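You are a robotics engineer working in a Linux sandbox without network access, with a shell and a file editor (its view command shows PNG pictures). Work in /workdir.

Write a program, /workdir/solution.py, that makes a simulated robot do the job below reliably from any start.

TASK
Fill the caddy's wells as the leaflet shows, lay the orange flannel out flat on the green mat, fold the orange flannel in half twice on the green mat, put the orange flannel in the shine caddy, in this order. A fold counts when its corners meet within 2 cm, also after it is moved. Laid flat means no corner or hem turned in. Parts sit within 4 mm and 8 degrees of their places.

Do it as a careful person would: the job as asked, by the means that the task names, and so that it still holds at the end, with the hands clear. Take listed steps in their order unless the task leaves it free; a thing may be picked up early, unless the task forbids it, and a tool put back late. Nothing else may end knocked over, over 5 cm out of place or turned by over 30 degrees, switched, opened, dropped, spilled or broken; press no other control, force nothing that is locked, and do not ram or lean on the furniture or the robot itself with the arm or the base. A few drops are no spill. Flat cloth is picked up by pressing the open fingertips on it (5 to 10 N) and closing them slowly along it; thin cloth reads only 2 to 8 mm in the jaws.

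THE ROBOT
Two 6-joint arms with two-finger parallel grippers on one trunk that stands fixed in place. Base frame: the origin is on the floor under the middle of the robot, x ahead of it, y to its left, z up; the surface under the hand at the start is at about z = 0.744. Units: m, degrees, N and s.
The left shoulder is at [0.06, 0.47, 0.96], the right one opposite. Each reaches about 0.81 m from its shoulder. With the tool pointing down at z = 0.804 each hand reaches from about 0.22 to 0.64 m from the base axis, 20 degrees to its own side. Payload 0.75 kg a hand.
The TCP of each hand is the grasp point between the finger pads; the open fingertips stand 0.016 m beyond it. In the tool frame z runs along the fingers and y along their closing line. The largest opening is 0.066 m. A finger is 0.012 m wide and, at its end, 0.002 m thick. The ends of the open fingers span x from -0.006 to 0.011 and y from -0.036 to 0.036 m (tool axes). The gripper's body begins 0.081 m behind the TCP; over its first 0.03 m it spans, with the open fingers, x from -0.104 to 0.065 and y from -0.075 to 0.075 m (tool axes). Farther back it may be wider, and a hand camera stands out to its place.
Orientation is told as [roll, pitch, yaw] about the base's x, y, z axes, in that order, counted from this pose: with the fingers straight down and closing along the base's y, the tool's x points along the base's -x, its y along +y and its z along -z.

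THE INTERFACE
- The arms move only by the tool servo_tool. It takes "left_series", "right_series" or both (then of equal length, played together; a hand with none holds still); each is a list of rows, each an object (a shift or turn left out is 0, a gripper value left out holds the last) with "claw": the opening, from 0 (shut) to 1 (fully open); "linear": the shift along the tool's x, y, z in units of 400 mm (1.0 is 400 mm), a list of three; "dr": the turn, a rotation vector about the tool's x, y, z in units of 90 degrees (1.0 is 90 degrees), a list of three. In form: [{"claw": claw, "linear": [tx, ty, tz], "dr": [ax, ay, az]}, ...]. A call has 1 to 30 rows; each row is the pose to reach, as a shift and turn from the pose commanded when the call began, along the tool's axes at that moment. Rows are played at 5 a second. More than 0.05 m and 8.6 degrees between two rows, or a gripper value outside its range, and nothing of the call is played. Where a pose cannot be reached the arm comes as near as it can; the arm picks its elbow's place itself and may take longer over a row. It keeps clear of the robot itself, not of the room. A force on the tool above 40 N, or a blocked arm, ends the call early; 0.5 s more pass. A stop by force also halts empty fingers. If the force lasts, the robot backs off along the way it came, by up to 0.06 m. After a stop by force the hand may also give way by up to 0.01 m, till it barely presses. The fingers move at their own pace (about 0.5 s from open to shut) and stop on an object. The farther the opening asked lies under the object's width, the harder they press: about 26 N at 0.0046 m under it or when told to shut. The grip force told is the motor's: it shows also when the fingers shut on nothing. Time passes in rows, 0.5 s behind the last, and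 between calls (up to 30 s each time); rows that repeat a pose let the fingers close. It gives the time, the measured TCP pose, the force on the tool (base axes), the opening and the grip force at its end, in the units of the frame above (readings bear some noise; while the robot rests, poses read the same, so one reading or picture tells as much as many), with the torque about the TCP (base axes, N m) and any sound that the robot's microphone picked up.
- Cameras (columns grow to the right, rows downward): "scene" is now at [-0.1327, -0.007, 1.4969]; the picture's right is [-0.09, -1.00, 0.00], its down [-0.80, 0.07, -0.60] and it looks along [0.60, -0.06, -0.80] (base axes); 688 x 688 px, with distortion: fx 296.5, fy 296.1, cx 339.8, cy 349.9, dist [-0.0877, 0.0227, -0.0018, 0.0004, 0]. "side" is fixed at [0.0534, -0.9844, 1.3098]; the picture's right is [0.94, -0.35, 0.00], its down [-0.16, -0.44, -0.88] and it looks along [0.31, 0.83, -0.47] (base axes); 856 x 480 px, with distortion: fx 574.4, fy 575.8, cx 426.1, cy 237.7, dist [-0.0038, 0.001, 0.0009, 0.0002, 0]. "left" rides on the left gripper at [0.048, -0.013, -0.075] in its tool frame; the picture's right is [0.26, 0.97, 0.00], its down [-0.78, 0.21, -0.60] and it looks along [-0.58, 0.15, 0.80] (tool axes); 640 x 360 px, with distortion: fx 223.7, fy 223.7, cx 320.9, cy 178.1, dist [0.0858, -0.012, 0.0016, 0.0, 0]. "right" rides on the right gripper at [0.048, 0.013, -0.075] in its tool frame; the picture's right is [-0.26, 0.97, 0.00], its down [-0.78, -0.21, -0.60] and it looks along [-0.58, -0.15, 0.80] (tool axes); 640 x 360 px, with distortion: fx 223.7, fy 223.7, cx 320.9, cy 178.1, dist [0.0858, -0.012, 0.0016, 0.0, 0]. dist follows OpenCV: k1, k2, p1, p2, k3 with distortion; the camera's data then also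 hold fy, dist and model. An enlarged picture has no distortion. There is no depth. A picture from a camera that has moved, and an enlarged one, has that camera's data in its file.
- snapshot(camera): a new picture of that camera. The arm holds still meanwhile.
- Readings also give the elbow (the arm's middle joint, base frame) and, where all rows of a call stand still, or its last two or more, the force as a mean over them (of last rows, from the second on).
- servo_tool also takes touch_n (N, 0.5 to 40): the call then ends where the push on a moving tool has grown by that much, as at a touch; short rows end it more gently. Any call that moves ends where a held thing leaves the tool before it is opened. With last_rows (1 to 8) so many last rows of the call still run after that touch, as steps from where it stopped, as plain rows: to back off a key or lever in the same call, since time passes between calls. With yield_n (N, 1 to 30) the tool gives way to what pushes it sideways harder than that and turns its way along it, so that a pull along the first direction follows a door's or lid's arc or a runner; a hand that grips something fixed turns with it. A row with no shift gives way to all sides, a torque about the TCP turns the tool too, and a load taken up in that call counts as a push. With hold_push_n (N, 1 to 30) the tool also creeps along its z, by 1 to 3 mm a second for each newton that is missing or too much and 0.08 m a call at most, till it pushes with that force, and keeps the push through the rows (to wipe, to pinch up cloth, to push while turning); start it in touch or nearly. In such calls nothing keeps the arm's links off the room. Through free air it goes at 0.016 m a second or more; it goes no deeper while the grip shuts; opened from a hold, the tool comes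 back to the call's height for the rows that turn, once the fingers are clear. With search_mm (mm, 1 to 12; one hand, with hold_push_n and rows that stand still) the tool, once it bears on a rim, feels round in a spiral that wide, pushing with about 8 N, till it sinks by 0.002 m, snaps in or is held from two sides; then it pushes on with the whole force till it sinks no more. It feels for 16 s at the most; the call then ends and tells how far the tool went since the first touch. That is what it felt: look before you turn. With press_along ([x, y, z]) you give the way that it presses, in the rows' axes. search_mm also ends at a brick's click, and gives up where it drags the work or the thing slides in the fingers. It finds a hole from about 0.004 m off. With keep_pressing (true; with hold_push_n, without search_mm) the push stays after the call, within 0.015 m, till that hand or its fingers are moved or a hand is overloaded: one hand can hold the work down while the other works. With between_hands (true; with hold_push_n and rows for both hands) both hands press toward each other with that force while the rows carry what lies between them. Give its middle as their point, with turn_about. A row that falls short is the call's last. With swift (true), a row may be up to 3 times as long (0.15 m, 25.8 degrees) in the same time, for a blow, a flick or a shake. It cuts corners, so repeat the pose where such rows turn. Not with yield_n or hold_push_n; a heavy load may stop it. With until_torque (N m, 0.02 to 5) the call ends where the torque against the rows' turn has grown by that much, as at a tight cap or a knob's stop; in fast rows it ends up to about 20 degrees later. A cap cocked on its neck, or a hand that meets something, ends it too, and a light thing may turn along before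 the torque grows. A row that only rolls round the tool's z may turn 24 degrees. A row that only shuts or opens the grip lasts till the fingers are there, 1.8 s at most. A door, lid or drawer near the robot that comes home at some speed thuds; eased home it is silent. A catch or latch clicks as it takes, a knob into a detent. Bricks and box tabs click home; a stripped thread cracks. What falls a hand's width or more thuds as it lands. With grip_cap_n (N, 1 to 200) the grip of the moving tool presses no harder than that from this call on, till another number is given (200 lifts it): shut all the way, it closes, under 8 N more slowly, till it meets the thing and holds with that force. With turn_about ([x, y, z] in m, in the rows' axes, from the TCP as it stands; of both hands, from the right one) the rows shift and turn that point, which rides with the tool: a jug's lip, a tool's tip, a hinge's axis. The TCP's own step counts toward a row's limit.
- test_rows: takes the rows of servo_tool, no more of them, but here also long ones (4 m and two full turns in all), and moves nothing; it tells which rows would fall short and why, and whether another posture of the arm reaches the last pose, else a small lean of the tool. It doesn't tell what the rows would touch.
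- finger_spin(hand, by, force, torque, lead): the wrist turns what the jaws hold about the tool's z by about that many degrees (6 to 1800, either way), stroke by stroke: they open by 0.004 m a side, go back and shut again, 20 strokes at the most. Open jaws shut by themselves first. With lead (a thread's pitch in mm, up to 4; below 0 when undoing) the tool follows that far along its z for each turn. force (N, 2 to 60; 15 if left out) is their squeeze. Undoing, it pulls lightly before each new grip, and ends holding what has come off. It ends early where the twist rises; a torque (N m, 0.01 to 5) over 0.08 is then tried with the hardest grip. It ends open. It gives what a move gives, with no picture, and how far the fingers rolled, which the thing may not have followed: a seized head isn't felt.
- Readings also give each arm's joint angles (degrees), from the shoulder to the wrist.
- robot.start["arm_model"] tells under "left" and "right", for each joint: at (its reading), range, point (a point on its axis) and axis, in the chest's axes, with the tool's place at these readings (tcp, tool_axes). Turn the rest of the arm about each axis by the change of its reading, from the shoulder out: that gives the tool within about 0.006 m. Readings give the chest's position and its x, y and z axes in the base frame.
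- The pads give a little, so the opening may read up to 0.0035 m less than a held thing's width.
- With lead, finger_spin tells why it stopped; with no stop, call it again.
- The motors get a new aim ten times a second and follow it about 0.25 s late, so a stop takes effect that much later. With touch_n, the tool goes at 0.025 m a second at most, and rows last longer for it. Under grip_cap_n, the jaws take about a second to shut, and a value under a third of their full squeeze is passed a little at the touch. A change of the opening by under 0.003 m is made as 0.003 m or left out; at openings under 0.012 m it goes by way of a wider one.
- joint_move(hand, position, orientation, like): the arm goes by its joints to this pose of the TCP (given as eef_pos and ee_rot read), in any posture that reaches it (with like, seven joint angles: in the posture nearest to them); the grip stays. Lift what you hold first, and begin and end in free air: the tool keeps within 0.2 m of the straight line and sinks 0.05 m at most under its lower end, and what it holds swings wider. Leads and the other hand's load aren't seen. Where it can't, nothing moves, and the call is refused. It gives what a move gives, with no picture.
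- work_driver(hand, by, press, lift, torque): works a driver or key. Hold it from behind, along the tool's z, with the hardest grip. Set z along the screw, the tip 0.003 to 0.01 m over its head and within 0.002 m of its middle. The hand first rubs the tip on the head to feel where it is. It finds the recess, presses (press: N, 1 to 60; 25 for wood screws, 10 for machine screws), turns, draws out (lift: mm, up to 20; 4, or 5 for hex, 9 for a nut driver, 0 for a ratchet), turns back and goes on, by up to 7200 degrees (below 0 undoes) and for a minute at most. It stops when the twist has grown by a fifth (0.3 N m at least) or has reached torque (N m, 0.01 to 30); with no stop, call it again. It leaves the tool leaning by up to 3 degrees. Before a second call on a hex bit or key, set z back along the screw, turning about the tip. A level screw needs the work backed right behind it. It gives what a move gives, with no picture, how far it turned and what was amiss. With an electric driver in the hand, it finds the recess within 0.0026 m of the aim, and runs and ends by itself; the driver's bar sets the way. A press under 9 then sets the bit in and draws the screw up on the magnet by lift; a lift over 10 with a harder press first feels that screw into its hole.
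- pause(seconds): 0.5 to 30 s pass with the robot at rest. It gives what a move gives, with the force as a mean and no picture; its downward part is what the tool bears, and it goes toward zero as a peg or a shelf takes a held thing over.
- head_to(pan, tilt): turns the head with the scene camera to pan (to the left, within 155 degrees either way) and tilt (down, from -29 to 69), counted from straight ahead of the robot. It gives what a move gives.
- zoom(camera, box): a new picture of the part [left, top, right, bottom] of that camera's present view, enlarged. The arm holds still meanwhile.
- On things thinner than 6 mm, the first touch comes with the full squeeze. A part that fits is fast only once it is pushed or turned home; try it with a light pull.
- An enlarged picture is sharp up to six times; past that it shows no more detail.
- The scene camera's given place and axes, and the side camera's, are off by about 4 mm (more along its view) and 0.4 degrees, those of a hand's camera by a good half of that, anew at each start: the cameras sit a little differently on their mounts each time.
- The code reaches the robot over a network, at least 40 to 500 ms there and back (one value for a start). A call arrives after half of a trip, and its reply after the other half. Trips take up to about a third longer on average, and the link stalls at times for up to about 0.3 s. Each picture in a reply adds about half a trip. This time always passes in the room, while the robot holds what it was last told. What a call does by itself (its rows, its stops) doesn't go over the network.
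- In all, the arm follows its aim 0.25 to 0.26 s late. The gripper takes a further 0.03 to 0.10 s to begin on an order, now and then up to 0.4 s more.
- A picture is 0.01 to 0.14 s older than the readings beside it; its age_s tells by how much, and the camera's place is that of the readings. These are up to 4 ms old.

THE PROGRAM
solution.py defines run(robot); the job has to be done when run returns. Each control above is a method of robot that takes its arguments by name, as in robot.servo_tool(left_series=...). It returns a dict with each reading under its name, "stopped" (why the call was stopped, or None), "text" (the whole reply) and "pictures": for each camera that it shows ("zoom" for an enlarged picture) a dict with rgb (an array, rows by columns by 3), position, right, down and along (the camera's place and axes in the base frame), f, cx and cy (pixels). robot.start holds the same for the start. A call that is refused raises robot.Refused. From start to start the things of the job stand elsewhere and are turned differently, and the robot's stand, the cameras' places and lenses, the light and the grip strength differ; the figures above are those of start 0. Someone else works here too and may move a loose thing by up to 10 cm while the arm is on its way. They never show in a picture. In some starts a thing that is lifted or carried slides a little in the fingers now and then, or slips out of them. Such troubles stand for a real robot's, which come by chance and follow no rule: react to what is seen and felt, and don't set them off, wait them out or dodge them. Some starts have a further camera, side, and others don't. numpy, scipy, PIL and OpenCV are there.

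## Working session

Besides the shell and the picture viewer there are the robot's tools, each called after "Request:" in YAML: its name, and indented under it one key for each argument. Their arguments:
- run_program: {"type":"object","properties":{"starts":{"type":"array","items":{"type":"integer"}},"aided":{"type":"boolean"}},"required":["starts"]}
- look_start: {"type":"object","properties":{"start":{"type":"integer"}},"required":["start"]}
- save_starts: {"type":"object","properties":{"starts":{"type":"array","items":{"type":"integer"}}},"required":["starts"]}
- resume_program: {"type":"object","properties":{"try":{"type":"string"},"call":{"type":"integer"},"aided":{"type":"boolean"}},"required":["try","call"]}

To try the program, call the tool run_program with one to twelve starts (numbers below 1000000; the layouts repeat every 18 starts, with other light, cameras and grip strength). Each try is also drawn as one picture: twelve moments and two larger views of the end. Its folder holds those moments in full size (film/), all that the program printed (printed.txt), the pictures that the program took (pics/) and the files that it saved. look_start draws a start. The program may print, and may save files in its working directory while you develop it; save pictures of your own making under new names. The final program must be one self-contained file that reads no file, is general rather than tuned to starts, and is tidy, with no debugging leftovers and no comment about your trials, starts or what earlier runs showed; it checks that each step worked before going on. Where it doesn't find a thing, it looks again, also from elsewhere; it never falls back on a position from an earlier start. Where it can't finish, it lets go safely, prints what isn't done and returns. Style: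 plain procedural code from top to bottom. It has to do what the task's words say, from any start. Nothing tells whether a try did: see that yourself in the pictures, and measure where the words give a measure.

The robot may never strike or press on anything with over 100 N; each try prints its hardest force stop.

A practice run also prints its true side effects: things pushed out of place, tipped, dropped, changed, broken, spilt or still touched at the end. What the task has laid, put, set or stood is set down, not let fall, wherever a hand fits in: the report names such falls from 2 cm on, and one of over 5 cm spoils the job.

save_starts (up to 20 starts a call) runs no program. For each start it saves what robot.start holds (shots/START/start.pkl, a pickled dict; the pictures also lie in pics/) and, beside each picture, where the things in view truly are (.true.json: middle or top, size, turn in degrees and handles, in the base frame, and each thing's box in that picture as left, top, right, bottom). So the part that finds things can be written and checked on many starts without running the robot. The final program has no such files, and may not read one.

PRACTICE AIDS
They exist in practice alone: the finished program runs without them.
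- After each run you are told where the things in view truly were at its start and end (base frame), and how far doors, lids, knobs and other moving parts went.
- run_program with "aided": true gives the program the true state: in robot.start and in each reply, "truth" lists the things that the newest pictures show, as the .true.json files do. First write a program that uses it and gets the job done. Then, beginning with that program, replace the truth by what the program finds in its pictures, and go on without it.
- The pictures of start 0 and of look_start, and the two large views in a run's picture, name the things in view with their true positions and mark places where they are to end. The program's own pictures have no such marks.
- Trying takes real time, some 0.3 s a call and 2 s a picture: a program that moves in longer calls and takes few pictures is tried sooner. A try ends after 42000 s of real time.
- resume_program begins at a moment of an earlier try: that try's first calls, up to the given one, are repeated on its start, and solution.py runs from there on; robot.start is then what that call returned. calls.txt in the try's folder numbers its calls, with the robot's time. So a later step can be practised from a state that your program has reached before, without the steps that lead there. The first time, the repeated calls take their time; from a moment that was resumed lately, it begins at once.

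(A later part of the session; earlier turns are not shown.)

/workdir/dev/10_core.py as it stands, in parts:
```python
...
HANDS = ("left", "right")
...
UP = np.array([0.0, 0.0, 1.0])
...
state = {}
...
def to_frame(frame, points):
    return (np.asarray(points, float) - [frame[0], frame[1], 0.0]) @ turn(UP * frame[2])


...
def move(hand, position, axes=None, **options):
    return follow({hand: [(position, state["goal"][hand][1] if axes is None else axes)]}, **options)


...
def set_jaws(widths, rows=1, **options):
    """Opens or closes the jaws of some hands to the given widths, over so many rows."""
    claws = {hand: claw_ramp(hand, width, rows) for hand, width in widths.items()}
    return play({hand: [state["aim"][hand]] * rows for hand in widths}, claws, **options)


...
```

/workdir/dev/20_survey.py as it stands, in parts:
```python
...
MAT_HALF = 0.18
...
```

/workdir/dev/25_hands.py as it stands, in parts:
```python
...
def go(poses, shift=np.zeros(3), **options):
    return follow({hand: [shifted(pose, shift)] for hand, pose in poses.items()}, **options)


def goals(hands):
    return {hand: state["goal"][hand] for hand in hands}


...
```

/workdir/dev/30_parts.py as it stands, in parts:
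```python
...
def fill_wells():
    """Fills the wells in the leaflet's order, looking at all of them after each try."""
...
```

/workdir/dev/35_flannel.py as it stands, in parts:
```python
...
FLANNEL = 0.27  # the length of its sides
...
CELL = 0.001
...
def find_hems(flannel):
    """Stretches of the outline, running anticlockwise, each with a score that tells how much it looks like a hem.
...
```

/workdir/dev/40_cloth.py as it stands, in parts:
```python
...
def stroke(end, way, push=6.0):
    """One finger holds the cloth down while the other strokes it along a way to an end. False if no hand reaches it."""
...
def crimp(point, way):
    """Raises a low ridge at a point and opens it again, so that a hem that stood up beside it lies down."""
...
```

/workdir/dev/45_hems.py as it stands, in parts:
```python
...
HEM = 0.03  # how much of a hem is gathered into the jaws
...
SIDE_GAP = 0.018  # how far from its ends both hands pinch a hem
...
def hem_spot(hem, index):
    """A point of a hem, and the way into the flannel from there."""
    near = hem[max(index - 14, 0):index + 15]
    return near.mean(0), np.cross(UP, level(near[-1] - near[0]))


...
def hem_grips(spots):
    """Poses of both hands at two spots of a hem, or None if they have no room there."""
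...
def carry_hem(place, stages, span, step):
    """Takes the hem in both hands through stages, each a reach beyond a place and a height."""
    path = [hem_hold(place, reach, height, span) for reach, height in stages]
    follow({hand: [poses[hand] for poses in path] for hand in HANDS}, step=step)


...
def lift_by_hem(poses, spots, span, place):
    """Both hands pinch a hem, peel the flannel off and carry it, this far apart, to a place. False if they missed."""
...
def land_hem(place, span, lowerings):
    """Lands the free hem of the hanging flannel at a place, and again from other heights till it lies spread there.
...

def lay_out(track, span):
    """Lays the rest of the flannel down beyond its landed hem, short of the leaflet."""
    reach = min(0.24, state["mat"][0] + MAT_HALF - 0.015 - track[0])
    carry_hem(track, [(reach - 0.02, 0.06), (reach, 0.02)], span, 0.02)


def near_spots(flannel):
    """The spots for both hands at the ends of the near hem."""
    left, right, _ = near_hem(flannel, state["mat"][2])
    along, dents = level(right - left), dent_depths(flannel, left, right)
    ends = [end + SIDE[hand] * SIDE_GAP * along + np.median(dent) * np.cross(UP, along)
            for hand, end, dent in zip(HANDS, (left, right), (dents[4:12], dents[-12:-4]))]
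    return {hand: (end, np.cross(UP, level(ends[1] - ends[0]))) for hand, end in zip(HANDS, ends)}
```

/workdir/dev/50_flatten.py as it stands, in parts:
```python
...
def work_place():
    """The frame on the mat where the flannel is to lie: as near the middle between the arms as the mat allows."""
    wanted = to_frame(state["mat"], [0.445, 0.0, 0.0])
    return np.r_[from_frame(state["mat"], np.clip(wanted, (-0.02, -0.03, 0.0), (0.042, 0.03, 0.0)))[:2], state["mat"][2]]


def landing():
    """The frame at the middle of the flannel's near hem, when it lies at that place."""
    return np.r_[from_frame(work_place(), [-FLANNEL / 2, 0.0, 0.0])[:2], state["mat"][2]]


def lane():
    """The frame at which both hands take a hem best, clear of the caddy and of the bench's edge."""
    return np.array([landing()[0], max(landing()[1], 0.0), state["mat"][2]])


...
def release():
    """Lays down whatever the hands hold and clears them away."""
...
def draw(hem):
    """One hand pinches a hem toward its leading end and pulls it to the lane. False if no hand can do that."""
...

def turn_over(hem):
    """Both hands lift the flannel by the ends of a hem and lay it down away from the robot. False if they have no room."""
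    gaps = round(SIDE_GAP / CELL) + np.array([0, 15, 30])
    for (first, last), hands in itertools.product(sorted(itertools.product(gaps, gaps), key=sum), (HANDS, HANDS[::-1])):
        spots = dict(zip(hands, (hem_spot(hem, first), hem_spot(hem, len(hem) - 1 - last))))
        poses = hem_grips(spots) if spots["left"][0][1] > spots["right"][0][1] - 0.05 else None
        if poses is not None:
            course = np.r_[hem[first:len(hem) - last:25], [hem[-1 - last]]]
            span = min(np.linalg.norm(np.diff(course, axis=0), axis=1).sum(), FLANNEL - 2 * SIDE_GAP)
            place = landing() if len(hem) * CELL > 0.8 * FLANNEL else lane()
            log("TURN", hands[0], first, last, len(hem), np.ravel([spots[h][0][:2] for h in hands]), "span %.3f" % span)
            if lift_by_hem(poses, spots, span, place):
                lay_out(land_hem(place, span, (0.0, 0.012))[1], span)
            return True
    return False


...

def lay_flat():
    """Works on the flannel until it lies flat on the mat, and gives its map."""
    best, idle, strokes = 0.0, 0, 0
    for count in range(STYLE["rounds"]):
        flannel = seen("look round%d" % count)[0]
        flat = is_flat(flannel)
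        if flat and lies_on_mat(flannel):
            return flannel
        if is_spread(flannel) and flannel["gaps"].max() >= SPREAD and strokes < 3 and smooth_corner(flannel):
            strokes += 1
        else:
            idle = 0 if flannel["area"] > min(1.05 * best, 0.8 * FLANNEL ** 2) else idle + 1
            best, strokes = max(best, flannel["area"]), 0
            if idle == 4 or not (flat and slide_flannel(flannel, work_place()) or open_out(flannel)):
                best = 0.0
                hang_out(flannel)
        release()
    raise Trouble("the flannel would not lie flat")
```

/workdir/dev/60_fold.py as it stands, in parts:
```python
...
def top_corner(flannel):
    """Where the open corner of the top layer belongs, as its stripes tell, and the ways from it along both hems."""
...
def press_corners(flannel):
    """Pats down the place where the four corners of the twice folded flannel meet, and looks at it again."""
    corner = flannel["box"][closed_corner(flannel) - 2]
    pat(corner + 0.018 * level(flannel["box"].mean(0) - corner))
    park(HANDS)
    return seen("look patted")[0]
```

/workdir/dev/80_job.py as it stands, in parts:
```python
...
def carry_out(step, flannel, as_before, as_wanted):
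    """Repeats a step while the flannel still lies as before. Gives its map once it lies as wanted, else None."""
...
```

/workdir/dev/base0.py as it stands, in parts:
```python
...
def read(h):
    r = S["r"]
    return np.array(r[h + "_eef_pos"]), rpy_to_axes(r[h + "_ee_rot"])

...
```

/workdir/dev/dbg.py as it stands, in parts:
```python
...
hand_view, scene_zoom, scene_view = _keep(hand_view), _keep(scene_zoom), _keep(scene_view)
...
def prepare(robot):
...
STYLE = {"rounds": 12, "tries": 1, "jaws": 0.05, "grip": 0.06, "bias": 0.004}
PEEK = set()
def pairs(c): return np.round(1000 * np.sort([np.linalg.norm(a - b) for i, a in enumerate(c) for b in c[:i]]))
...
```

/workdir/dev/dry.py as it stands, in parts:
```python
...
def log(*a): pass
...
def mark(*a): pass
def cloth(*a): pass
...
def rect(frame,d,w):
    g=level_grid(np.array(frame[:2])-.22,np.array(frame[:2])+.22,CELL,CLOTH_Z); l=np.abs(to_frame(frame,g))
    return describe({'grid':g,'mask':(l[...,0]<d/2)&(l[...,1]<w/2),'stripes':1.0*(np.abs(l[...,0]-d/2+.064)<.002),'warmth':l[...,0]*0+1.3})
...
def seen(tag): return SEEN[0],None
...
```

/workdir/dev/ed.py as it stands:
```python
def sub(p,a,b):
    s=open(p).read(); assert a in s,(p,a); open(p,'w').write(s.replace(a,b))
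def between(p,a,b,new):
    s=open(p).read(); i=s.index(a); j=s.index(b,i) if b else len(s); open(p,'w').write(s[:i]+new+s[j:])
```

```bash
cd /workdir && cat dev/t70.py dev/show.sh dev/build.sh dev/peeks.py dev/t71.py; ls runs | tail -30
```

```text
# corners relative to the lowest one, per stage: t70.py runs...
import sys,re,ast,numpy as np
for run in sys.argv[1:]:
    print('==',run, [l.split('VARIANT')[1].strip() for l in open(run+'/log.txt') if 'VARIANT' in l])
    for l in open(run+'/log.txt'):
        m=re.match(r'(\d+) t\d+ CLOTH (look (first_fold|ironed|patted|stow|carried|second_fold|missed|crimped|squeezed)|stowed|end|up|laid|opened|patted|set)\b.*?(\[\[.*?\]\])',l)
        if not m: continue
        c=np.array(ast.literal_eval(m.group(4)))*1000
        d=np.linalg.norm(c[:,None]-c[None],axis=2); dxy=np.linalg.norm((c[:,None]-c[None])[...,:2],axis=2)
        tag=m.group(2).replace('look ','')
        if d.max()>200:
            o=np.argsort(-c[:,1]); L=c[o[:2]]; R=c[o[2:]]
            L=L[np.argsort(L[:,2])]; R=R[np.argsort(R[:,2])]
            print('%4s %-11s L %s z0 %.0f R %s z0 %.0f'%(m.group(1),tag,np.round(L[1]-L[0]).astype(int),L[0,2]-744,np.round(R[1]-R[0]).astype(int),R[0,2]-744))
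        else:
            b=np.argmin(c[:,2])
            print('%4s %-11s'%(m.group(1),tag),' '.join('(%3.0f %3.0f %2.0f)'%tuple(p) for p in c-np.r_[c[b,:2],744]),'max3 %.0f maxxy %.0f'%(d.max(),dxy.max()))
#!/bin/bash
# show.sh cols width tags runs...
c=$1; w=$2; t=$3; shift 3
for r in "$@"; do grep -E "${PAT:-shut|THICK|STOP|SHORT|EMPTY|Error|Trouble}" $r/log.txt | sed -E 's/ sides.*//; s/  +/ /g' | cut -c1-130; done
python3 dev/t70.py "$@"; python3 dev/peeks.py $c $w "$t" "$@"
#!/bin/bash
# build.sh exp.py -> dev build with logging; build.sh -> final
cd /workdir
if [ -n "$1" ]; then cat dev/[1-8][0-9]_*.py dev/dbg.py "$@" > solution.py; else cat dev/[1-9][0-9]_*.py > solution.py; fi
python3 -m py_compile solution.py && wc -l solution.py; date
# peeks.py cols width tags(comma) run:from-to ... : montage of tagged views
exec(open('dev/load.py').read())
cols,w,tags=int(sys.argv[1]),int(sys.argv[2]),sys.argv[3].split(','); ims=[]
for a in sys.argv[4:]:
    run,_,rng=a.partition(':'); lo,hi=map(int,rng.split('-')) if rng else (0,1e9)
    calls,views,st=load_run(run)
    for v in views:
        n=int(os.path.basename(v['file']).split('_')[0])
        if lo<=n<=hi and v.get('tag','').startswith(tuple(tags)):
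            im=v['rgb']; h=int(w*im.shape[0]/im.shape[1]); im=cv2.resize(im,(w,h),interpolation=cv2.INTER_AREA)
            cv2.putText(im,'%d:%d %s'%(num(run),n,v.get('tag','')),(2,12),0,.42,(255,255,0),1,cv2.LINE_AA); ims.append(im)
rows=[ims[i:i+cols] for i in range(0,len(ims),cols)]; out=[]
for r in rows:
    h=max(i.shape[0] for i in r); row=np.zeros((h,w*cols,3),np.uint8)
    for j,i in enumerate(r): row[:i.shape[0],j*w:j*w+w]=i
    out.append(row)
saveim('pics/m.png',np.vstack(out))
# t71.py out-size run:tag:corner ... : crops of scene zooms round a true corner (FL NL NR FR)
exec(open('dev/load.py').read())
import re, ast
ims=[]
for a in sys.argv[2:]:
    run,tag,which=a.split(':'); calls,views,st=load_run('runs/'+run)
    v=[v for v in views if v.get('tag','')=='look '+tag][0]
    c=np.array(v['truth']['orange flannel']['own_corners']); m=c.mean(0)
    d={'FL':(1,1),'NL':(-1,1),'NR':(-1,-1),'FR':(1,-1)}[which]
    p=c[np.argmax((c-m)[:,:2]@d)]
    p=p+np.r_[st['mat'][:2]-np.array(v['truth']['green mat']['top'][:2]),0] if 'green mat' in v['truth'] else p
    u=project(v,np.array([p]))[0]; q=project(v,np.array([np.r_[p[:2]-0.015*np.array(d),0.75]]))[0].astype(int); r=95
    im=np.ascontiguousarray(np.pad(v['rgb'],((r,r),(r,r),(0,0)))[q[1]:q[1]+2*r,q[0]:q[0]+2*r]); s=int(sys.argv[1])
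    im=cv2.resize(im,(s,s),interpolation=cv2.INTER_CUBIC); cv2.circle(im,tuple(((u-q+r)*s/2/r).astype(int)),4,(0,0,255),1)
    cv2.putText(im,a[4:],(2,12),0,.42,(255,255,0),1,cv2.LINE_AA); ims.append(im)
while len(ims)%4: ims.append(0*ims[0])
saveim('pics/m.png',np.vstack([np.hstack(ims[i:i+4]) for i in range(0,len(ims),4)]))
081_start3
082_start3
083_start3
084_start3
085_start3
086_start3
087_start3
088_start3
089_start9
090_start7
091_start9
092_start7
093_start1
093_start11
093_start12
093_start14
093_start16
093_start20
093_start24
093_start28
093_start3
093_start5
093_start7
093_start9
094_start3
095_start11
096_start1
097_start1
098_start1
099_start1
```

```bash
cd /workdir && cat > /tmp/p.py <<'EOF'
exec(open('dev/ed.py').read())
between('dev/45_hems.py','def lay_out(track, span):','def near_spots', '''def lay_out(start, span):
    """Lays the rest of the flannel down beyond its landed hem, and sweeps the held hem out, short of the leaflet."""
    room = MAT_HALF - 0.012 - to_frame(state["mat"], np.r_[start[:2], 0.0])[0]
    reach = min(FLANNEL - HEM, room)
    carry_hem(start, [(reach - 0.02, 0.06), (reach, 0.018)], span, 0.02)
    set_jaws({hand: 0.022 for hand in HANDS}, 3)
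    carry_hem(start, [(min(reach + 0.045, room), 0.015)], span, 0.009)
    go(goals(HANDS), 0.045 * UP, step=0.02)


''')
sub('dev/50_flatten.py','''    wanted = to_frame(state["mat"], [0.445, 0.0, 0.0])
''','''    wanted = to_frame(state["mat"], [0.445, 0.0, 0.0]) * (0.55, 1.0, 1.0)
''')
between('dev/50_flatten.py','def turn_over(hem):','def lay_flat', '''def turned_in(flannel, hem):
    """The width of a strip that is turned in along the side at the start of a hem and at its end, of a nearly open flannel."""
    first, last = (np.linalg.norm(flannel["box"] - end, axis=1).argmin() for end in (hem[0], hem[-1]))
    amiss = np.median(np.abs(flannel["tucks"][[first - 1, last]]), 1)
    lacking = FLANNEL - np.linalg.norm(flannel["box"][first] - flannel["box"][last])
    return lacking * (amiss == amiss.max()) * (0.015 < lacking < 0.045 and flannel["area"] > 0.8 * FLANNEL ** 2)


def turn_over(flannel, hem):
    """Both hands lift the flannel by the ends of a hem and lay it down away from the robot. False if they have no room."""
    strips = turned_in(flannel, hem)
    gaps = np.round((SIDE_GAP + strips[:, None] + [0.0, 0.015, 0.03]) / CELL).astype(int)
    for (first, last), hands in itertools.product(sorted(itertools.product(*gaps), key=sum), (HANDS, HANDS[::-1])):
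        spots = dict(zip(hands, (hem_spot(hem, first), hem_spot(hem, len(hem) - 1 - last))))
        poses = hem_grips(spots) if spots["left"][0][1] > spots["right"][0][1] - 0.05 else None
        if poses is not None:
            course = np.r_[hem[first:len(hem) - last:25], [hem[-1 - last]]]
            span = min(np.linalg.norm(np.diff(course, axis=0), axis=1).sum(), FLANNEL - 2 * SIDE_GAP)
            place = landing() if len(hem) * CELL > 0.8 * FLANNEL else lane()
            place[1] += strips[1] - strips[0]
            log("TURN", hands[0], first, last, len(hem), np.ravel([spots[h][0][:2] for h in hands]), "span %.3f" % span)
            if lift_by_hem(poses, spots, span, place):
                free, track = land_hem(place, span, (0.0, 0.012))
                lay_out(track if free is None else np.r_[free[0], track[1:]], span)
            return True
    return False


def open_out(flannel):
    """Turns the flannel over by a likely hem, or draws a much likelier one within reach. False if neither can be done."""
    moves = [(weight * score, weight, hem) for score, hem in find_hems(flannel)[:4] for weight in (1.0, 0.4)]
    return any(turn_over(flannel, hem) if weight == 1.0 else draw(hem)
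               for _, weight, hem in sorted(moves, key=lambda move: -move[0]))


''')
EOF
python3 /tmp/p.py; cat dev/ed.py; cat dev/dry.py | head -70
```

```text
def sub(p,a,b):
    s=open(p).read(); assert a in s,(p,a); open(p,'w').write(s.replace(a,b))
def between(p,a,b,new):
    s=open(p).read(); i=s.index(a); j=s.index(b,i) if b else len(s); open(p,'w').write(s[:i]+new+s[j:])
# kinematic dry run of the cloth steps on all mats
exec(open('/workdir/dev/load.py').read())
exec([l for l in open('/workdir/dev/dbg.py') if l.startswith('STYLE')][0])
def log(*a): pass
def peek(*a): pass
def show(*a): pass
def mark(*a): pass
def cloth(*a): pass
def cloth_now(): return np.zeros((4,3))
TRACE=[]; W={h:0.066 for h in HANDS}; CLASH=[]
def play(aims, claws=None, **o):
    for h,p in aims.items():
        for pose in p: TRACE.append((h,joints_of(h,*pose),pose))
        state['aim'][h]=p[-1]
        if claws and h in claws: W[h]=max(claws[h][-1]*FULL_OPENING,0.003)
    CLASH.append(not apart(state['goal']))
    return {'stopped':None}
def hand_pose(h): return state['goal'][h]
def opening(h): return W[h]
def thickness(h): return 0.0036
def reset_aim(h): pass
def take_stock(h): pass
def covered(p): return 0
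def find_caddy(w): pass
_carrying=carrying; SHORT=[]
def carrying(hand, point, *a, **k):
    p=_carrying(hand, point, *a, **k); SHORT.append(np.linalg.norm(p[0]+p[1]@FINGERTIP-point)); return p
def setup(n, seed=0):
    t=truth_of(n); m=t['green mat']['top']; rng=np.random.default_rng(seed)
    state.update(mat=np.array([m[0],m[1],0.0]),caddy=np.array([m[0]-.01,m[1]-.325,0.0]),errors={h:np.r_[rng.normal(0,.03,6)*(seed>0),np.zeros(24)] for h in HANDS},trim={h:np.zeros(6) for h in HANDS},going={h:np.zeros(6) for h in HANDS},goal={},aim={},slant={h:0. for h in HANDS},push={h:0. for h in HANDS},astray=set())
    for h in HANDS:
        W[h]=0.066
        f=math.radians(35)*SIDE[h]; state['goal'][h]=state['aim'][h]=(at_height(SHOULDER[h]+.27*heading(f),1.06),tool_axes(f))
def report(tag):
    out=''
    for h in HANDS:
        q=np.degrees([x[1] for x in TRACE if x[0]==h])
        if len(q): out+=' %s q2<%3.0f q4 %4.0f..%3.0f q5 %3.0f..%3.0f q6 %4.0f..%3.0f j%3.0f x%.3f'%(h[0],q[:,1].max(),q[:,3].min(),q[:,3].max(),q[:,4].min(),q[:,4].max(),q[:,5].min(),q[:,5].max(),np.abs(np.diff(q,axis=0)).max(),min(x[2][0][0] for x in TRACE if x[0]==h))
    print(tag,out,'short %.0f'%(1000*max(SHORT,default=0)),'clash',sum(CLASH)); TRACE.clear(); SHORT.clear(); CLASH.clear()
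def rect(frame,d,w):
    g=level_grid(np.array(frame[:2])-.22,np.array(frame[:2])+.22,CELL,CLOTH_Z); l=np.abs(to_frame(frame,g))
    return describe({'grid':g,'mask':(l[...,0]<d/2)&(l[...,1]<w/2),'stripes':1.0*(np.abs(l[...,0]-d/2+.064)<.002),'warmth':l[...,0]*0+1.3})
def scene_zoom(r): return None
VIEWS=[[0,{}]]
def map_flannel(v,lo,hi): return rect(((lo[0]+hi[0])/2-.03+.06,(lo[1]+hi[1])/2,0),.12,.27)
_pr=pressing; PIT=[]
def pressing(hand,point,facing,pitch=0,*a):
    p=_pr(hand,point,facing,pitch,*a); PIT.append(None if p is None else round(np.degrees(attitude(p[1])[1])@heading(facing))); return p
def quarter():
    x,y,yaw=fold_place(); return rect((x+.0675,y+.0675,yaw),.135,.135)
SEEN=[None]
def seen(tag): return SEEN[0],None
MATS=(0,1,5,11,16)
if __name__=='__main__':
  for name in sys.argv[2:]:
    for n in MATS:
        setup(n,int(sys.argv[1]))
        try:
            if name=='f1': first_fold(rect(work_place(),.27,.27))
            if name=='turn': print(turn_over(np.linspace([.36,.14+lane()[1],CLOTH_Z],[.34,-.1+lane()[1],CLOTH_Z],240)),end=' '); release()
            if name=='far': print(turn_over(np.linspace([.49,-.1,CLOTH_Z],[.5,.16,CLOTH_Z],260)),end=' '); release()
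            if name=='side': print(turn_over(np.linspace([.51,.1,CLOTH_Z],[.3,.03,CLOTH_Z],230)),end=' '); release()
            if name=='side2': print(turn_over(np.linspace([.3,-.03,CLOTH_Z],[.51,0,CLOTH_Z],230)),end=' '); release()
            if name=='draw': print(draw(np.linspace([.46,.38,CLOTH_Z],[.58,.2,CLOTH_Z],220)),end=' '); release()
            if name=='hang': hang_out(rect((.45,.1,.3),.15,.2)); release()
            if name=='slide': print(slide_flannel(rect(work_place()-[.025,0,0],.27,.27),work_place()),end=' ')
            if name=='f2': x,y,yaw=fold_place(); SEEN[0]=quarter(); second_fold(rect((x+.0675,y,yaw),.135,.27))
            if name=='stow': press_corners(quarter()); stow(quarter())
            park(HANDS)
        except Exception as e:
```

```bash
cd /workdir && cat > /tmp/p.py <<'EOF'
exec(open('dev/ed.py').read())
sub('dev/50_flatten.py','''            place[1] += strips[1] - strips[0]
''','')
sub('dev/dry.py','turn_over(np','turn_over(rect((.45,.1,.3),.15,.2),np')
sub('dev/dry.py','def cloth(*a): pass','def cloth(*a): pass\ndef hand_view(*a): pass')
EOF
python3 /tmp/p.py
cat > dev/e50.py <<'EOF'

def finishing(f, order):
    for k in order:
        c, ways = top_corner(f)
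        if k == "s": stroke(c + 0.022 * ways[1] + 0.003 * ways[0], -ways[0])
        if k == "a": crimp(c + 0.025 * ways[0] + 0.022 * ways[1], ways[0])
        if k == "b": crimp(c + 0.022 * ways[0] + 0.025 * ways[1], ways[1])
        release()
        f = seen("look ironed" if k == "s" else "look crimped " + k)[0]
    return f

@guarded
def run(robot):
    prepare(robot)
    fill_wells()
    mark("filled")
    PEEK.update(["laid", "opened"])
    STYLE["rounds"] = 7
    order = ("ab", "ba", "sab")[int(state["lens"]["f"] * 1000) % 3]
    log("VARIANT", order)
    f = lay_flat()
    f = carry_out(first_fold, f, is_flat, is_doubled) or seen("look first_fold")[0]
    f = carry_out(second_fold, f, is_doubled, is_quartered) or seen("look second_fold")[0]
    f = finishing(f, order)
    f = carry_out(stow, f, lambda f: f["middle"][1] > state["caddy"][1] + 0.2, is_stowed) or seen("look stow")[0]
    press_corners(f)
    log("PAIRS", pairs(cloth("end")))
EOF
python3 dev/dry.py 0 turn f1 f2 stow; dev/build.sh dev/_cache.py dev/e50.py
```

```text
True turn  0 [14, 14]  l q2< 73 q4  -20..  0 q5  36.. 95 q6   -0.. 66 j 10 x0.204 r q2< 59 q4   -0.. 26 q5  33.. 91 q6  -87..  0 j 12 x0.203 short 0 clash 0
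True turn  1 [14, 14]  l q2< 74 q4  -58..  0 q5  14.. 95 q6   -0..105 j 13 x0.251 r q2< 72 q4   -0.. 17 q5  35.. 91 q6  -77..  0 j 11 x0.252 short 21 clash 0
True turn  5 [14, 14]  l q2< 72 q4  -20..  0 q5  35.. 92 q6   -0.. 71 j 11 x0.222 r q2< 72 q4   -0.. 20 q5  39.. 93 q6  -69..  0 j 13 x0.221 short 0 clash 0
True turn 11 [14, 14]  l q2< 72 q4  -18..  0 q5  37.. 95 q6   -0.. 69 j 11 x0.221 r q2< 72 q4   -0.. 18 q5  35.. 91 q6  -69..  0 j 11 x0.221 short 0 clash 0
True turn 16 [14, 14]  l q2< 73 q4  -21..  0 q5  37.. 95 q6   -0.. 74 j 14 x0.251 r q2< 73 q4   -0.. 21 q5  35.. 91 q6  -74..  0 j 14 x0.251 short 0 clash 0
f1  0 [14, 14]  l q2< 73 q4  -18..  0 q5  39.. 92 q6   -0.. 62 j 10 x0.229 r q2< 54 q4   -0.. 29 q5  23.. 89 q6  -88..  0 j 10 x0.229 short 0 clash 0
f1  1 [14, 14]  l q2< 74 q4  -32..  0 q5  24.. 93 q6   -0.. 80 j 10 x0.246 r q2< 72 q4   -0.. 25 q5  28.. 89 q6  -78..  0 j 10 x0.246 short 21 clash 0
f1  5 [14, 14]  l q2< 71 q4  -21..  0 q5  28.. 89 q6   -0.. 75 j 10 x0.229 r q2< 73 q4   -0.. 31 q5  25.. 92 q6  -78..  0 j 11 x0.229 short 0 clash 0
f1 11 [14, 14]  l q2< 73 q4  -18..  0 q5  31.. 89 q6   -0.. 70 j 13 x0.229 r q2< 72 q4   -0.. 19 q5  31.. 89 q6  -74..  0 j 11 x0.229 short 0 clash 0
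f1 16 [14, 14]  l q2< 73 q4  -23..  0 q5  34.. 90 q6   -0.. 75 j 15 x0.246 r q2< 73 q4   -0.. 20 q5  34.. 90 q6  -75..  0 j 13 x0.246 short 0 clash 0
f2  0 [0]  r q2< 72 q4   -0..  4 q5  39.. 89 q6   -0.. 59 j 12 x0.268 short 0 clash 0
f2  1 [0]  r q2< 72 q4   -0..  4 q5  41.. 89 q6   -0.. 57 j 10 x0.276 short 0 clash 0
f2  5 [18]  l q2< 74 q4   -0.. 31 q5  23.. 89 q6  -71..  0 j 12 x0.278 short 0 clash 0
f2 11 [0]  r q2< 73 q4   -0..  3 q5  42.. 89 q6   -0.. 62 j 10 x0.247 short 0 clash 0
f2 16 [0]  r q2< 73 q4   -0..  3 q5  35.. 89 q6   -0.. 61 j 10 x0.255 short 0 clash 0
stow  0 [0, 0]  l q2< 61 q4   -0..  0 q5  61.. 89 q6   -0..  0 j  8 x0.268 r q2< 65 q4   -0..  4 q5  40.. 89 q6  -20..  3 j  6 x0.278 short 0 clash 0
stow  1 [0, 0]  l q2< 63 q4   -0..  0 q5  63.. 89 q6   -0..  0 j  9 x0.278 r q2< 68 q4   -0..  3 q5  54.. 89 q6  -18..  0 j  6 x0.278 short 0 clash 0
stow  5 [0, 34]  l q2< 39 q4   -0..  0 q5  39.. 89 q6   -0..  0 j  7 x0.278 r q2< 76 q4   -9..  0 q5  33.. 89 q6   -0.. 24 j  6 x0.278 short 0 clash 0
stow 11 [0, 6]  l q2< 50 q4   -0..  0 q5  50.. 89 q6   -0..  0 j  6 x0.278 r q2< 75 q4   -0..  3 q5  47.. 89 q6   -0.. 19 j  8 x0.278 short 0 clash 0
stow 16 [0, 10]  l q2< 52 q4   -0..  0 q5  51.. 89 q6   -0..  0 j  6 x0.278 r q2< 74 q4   -0..  3 q5  55.. 89 q6   -0.. 16 j  7 x0.278 short 0 clash 0
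2401 solution.py
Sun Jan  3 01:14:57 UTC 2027
```

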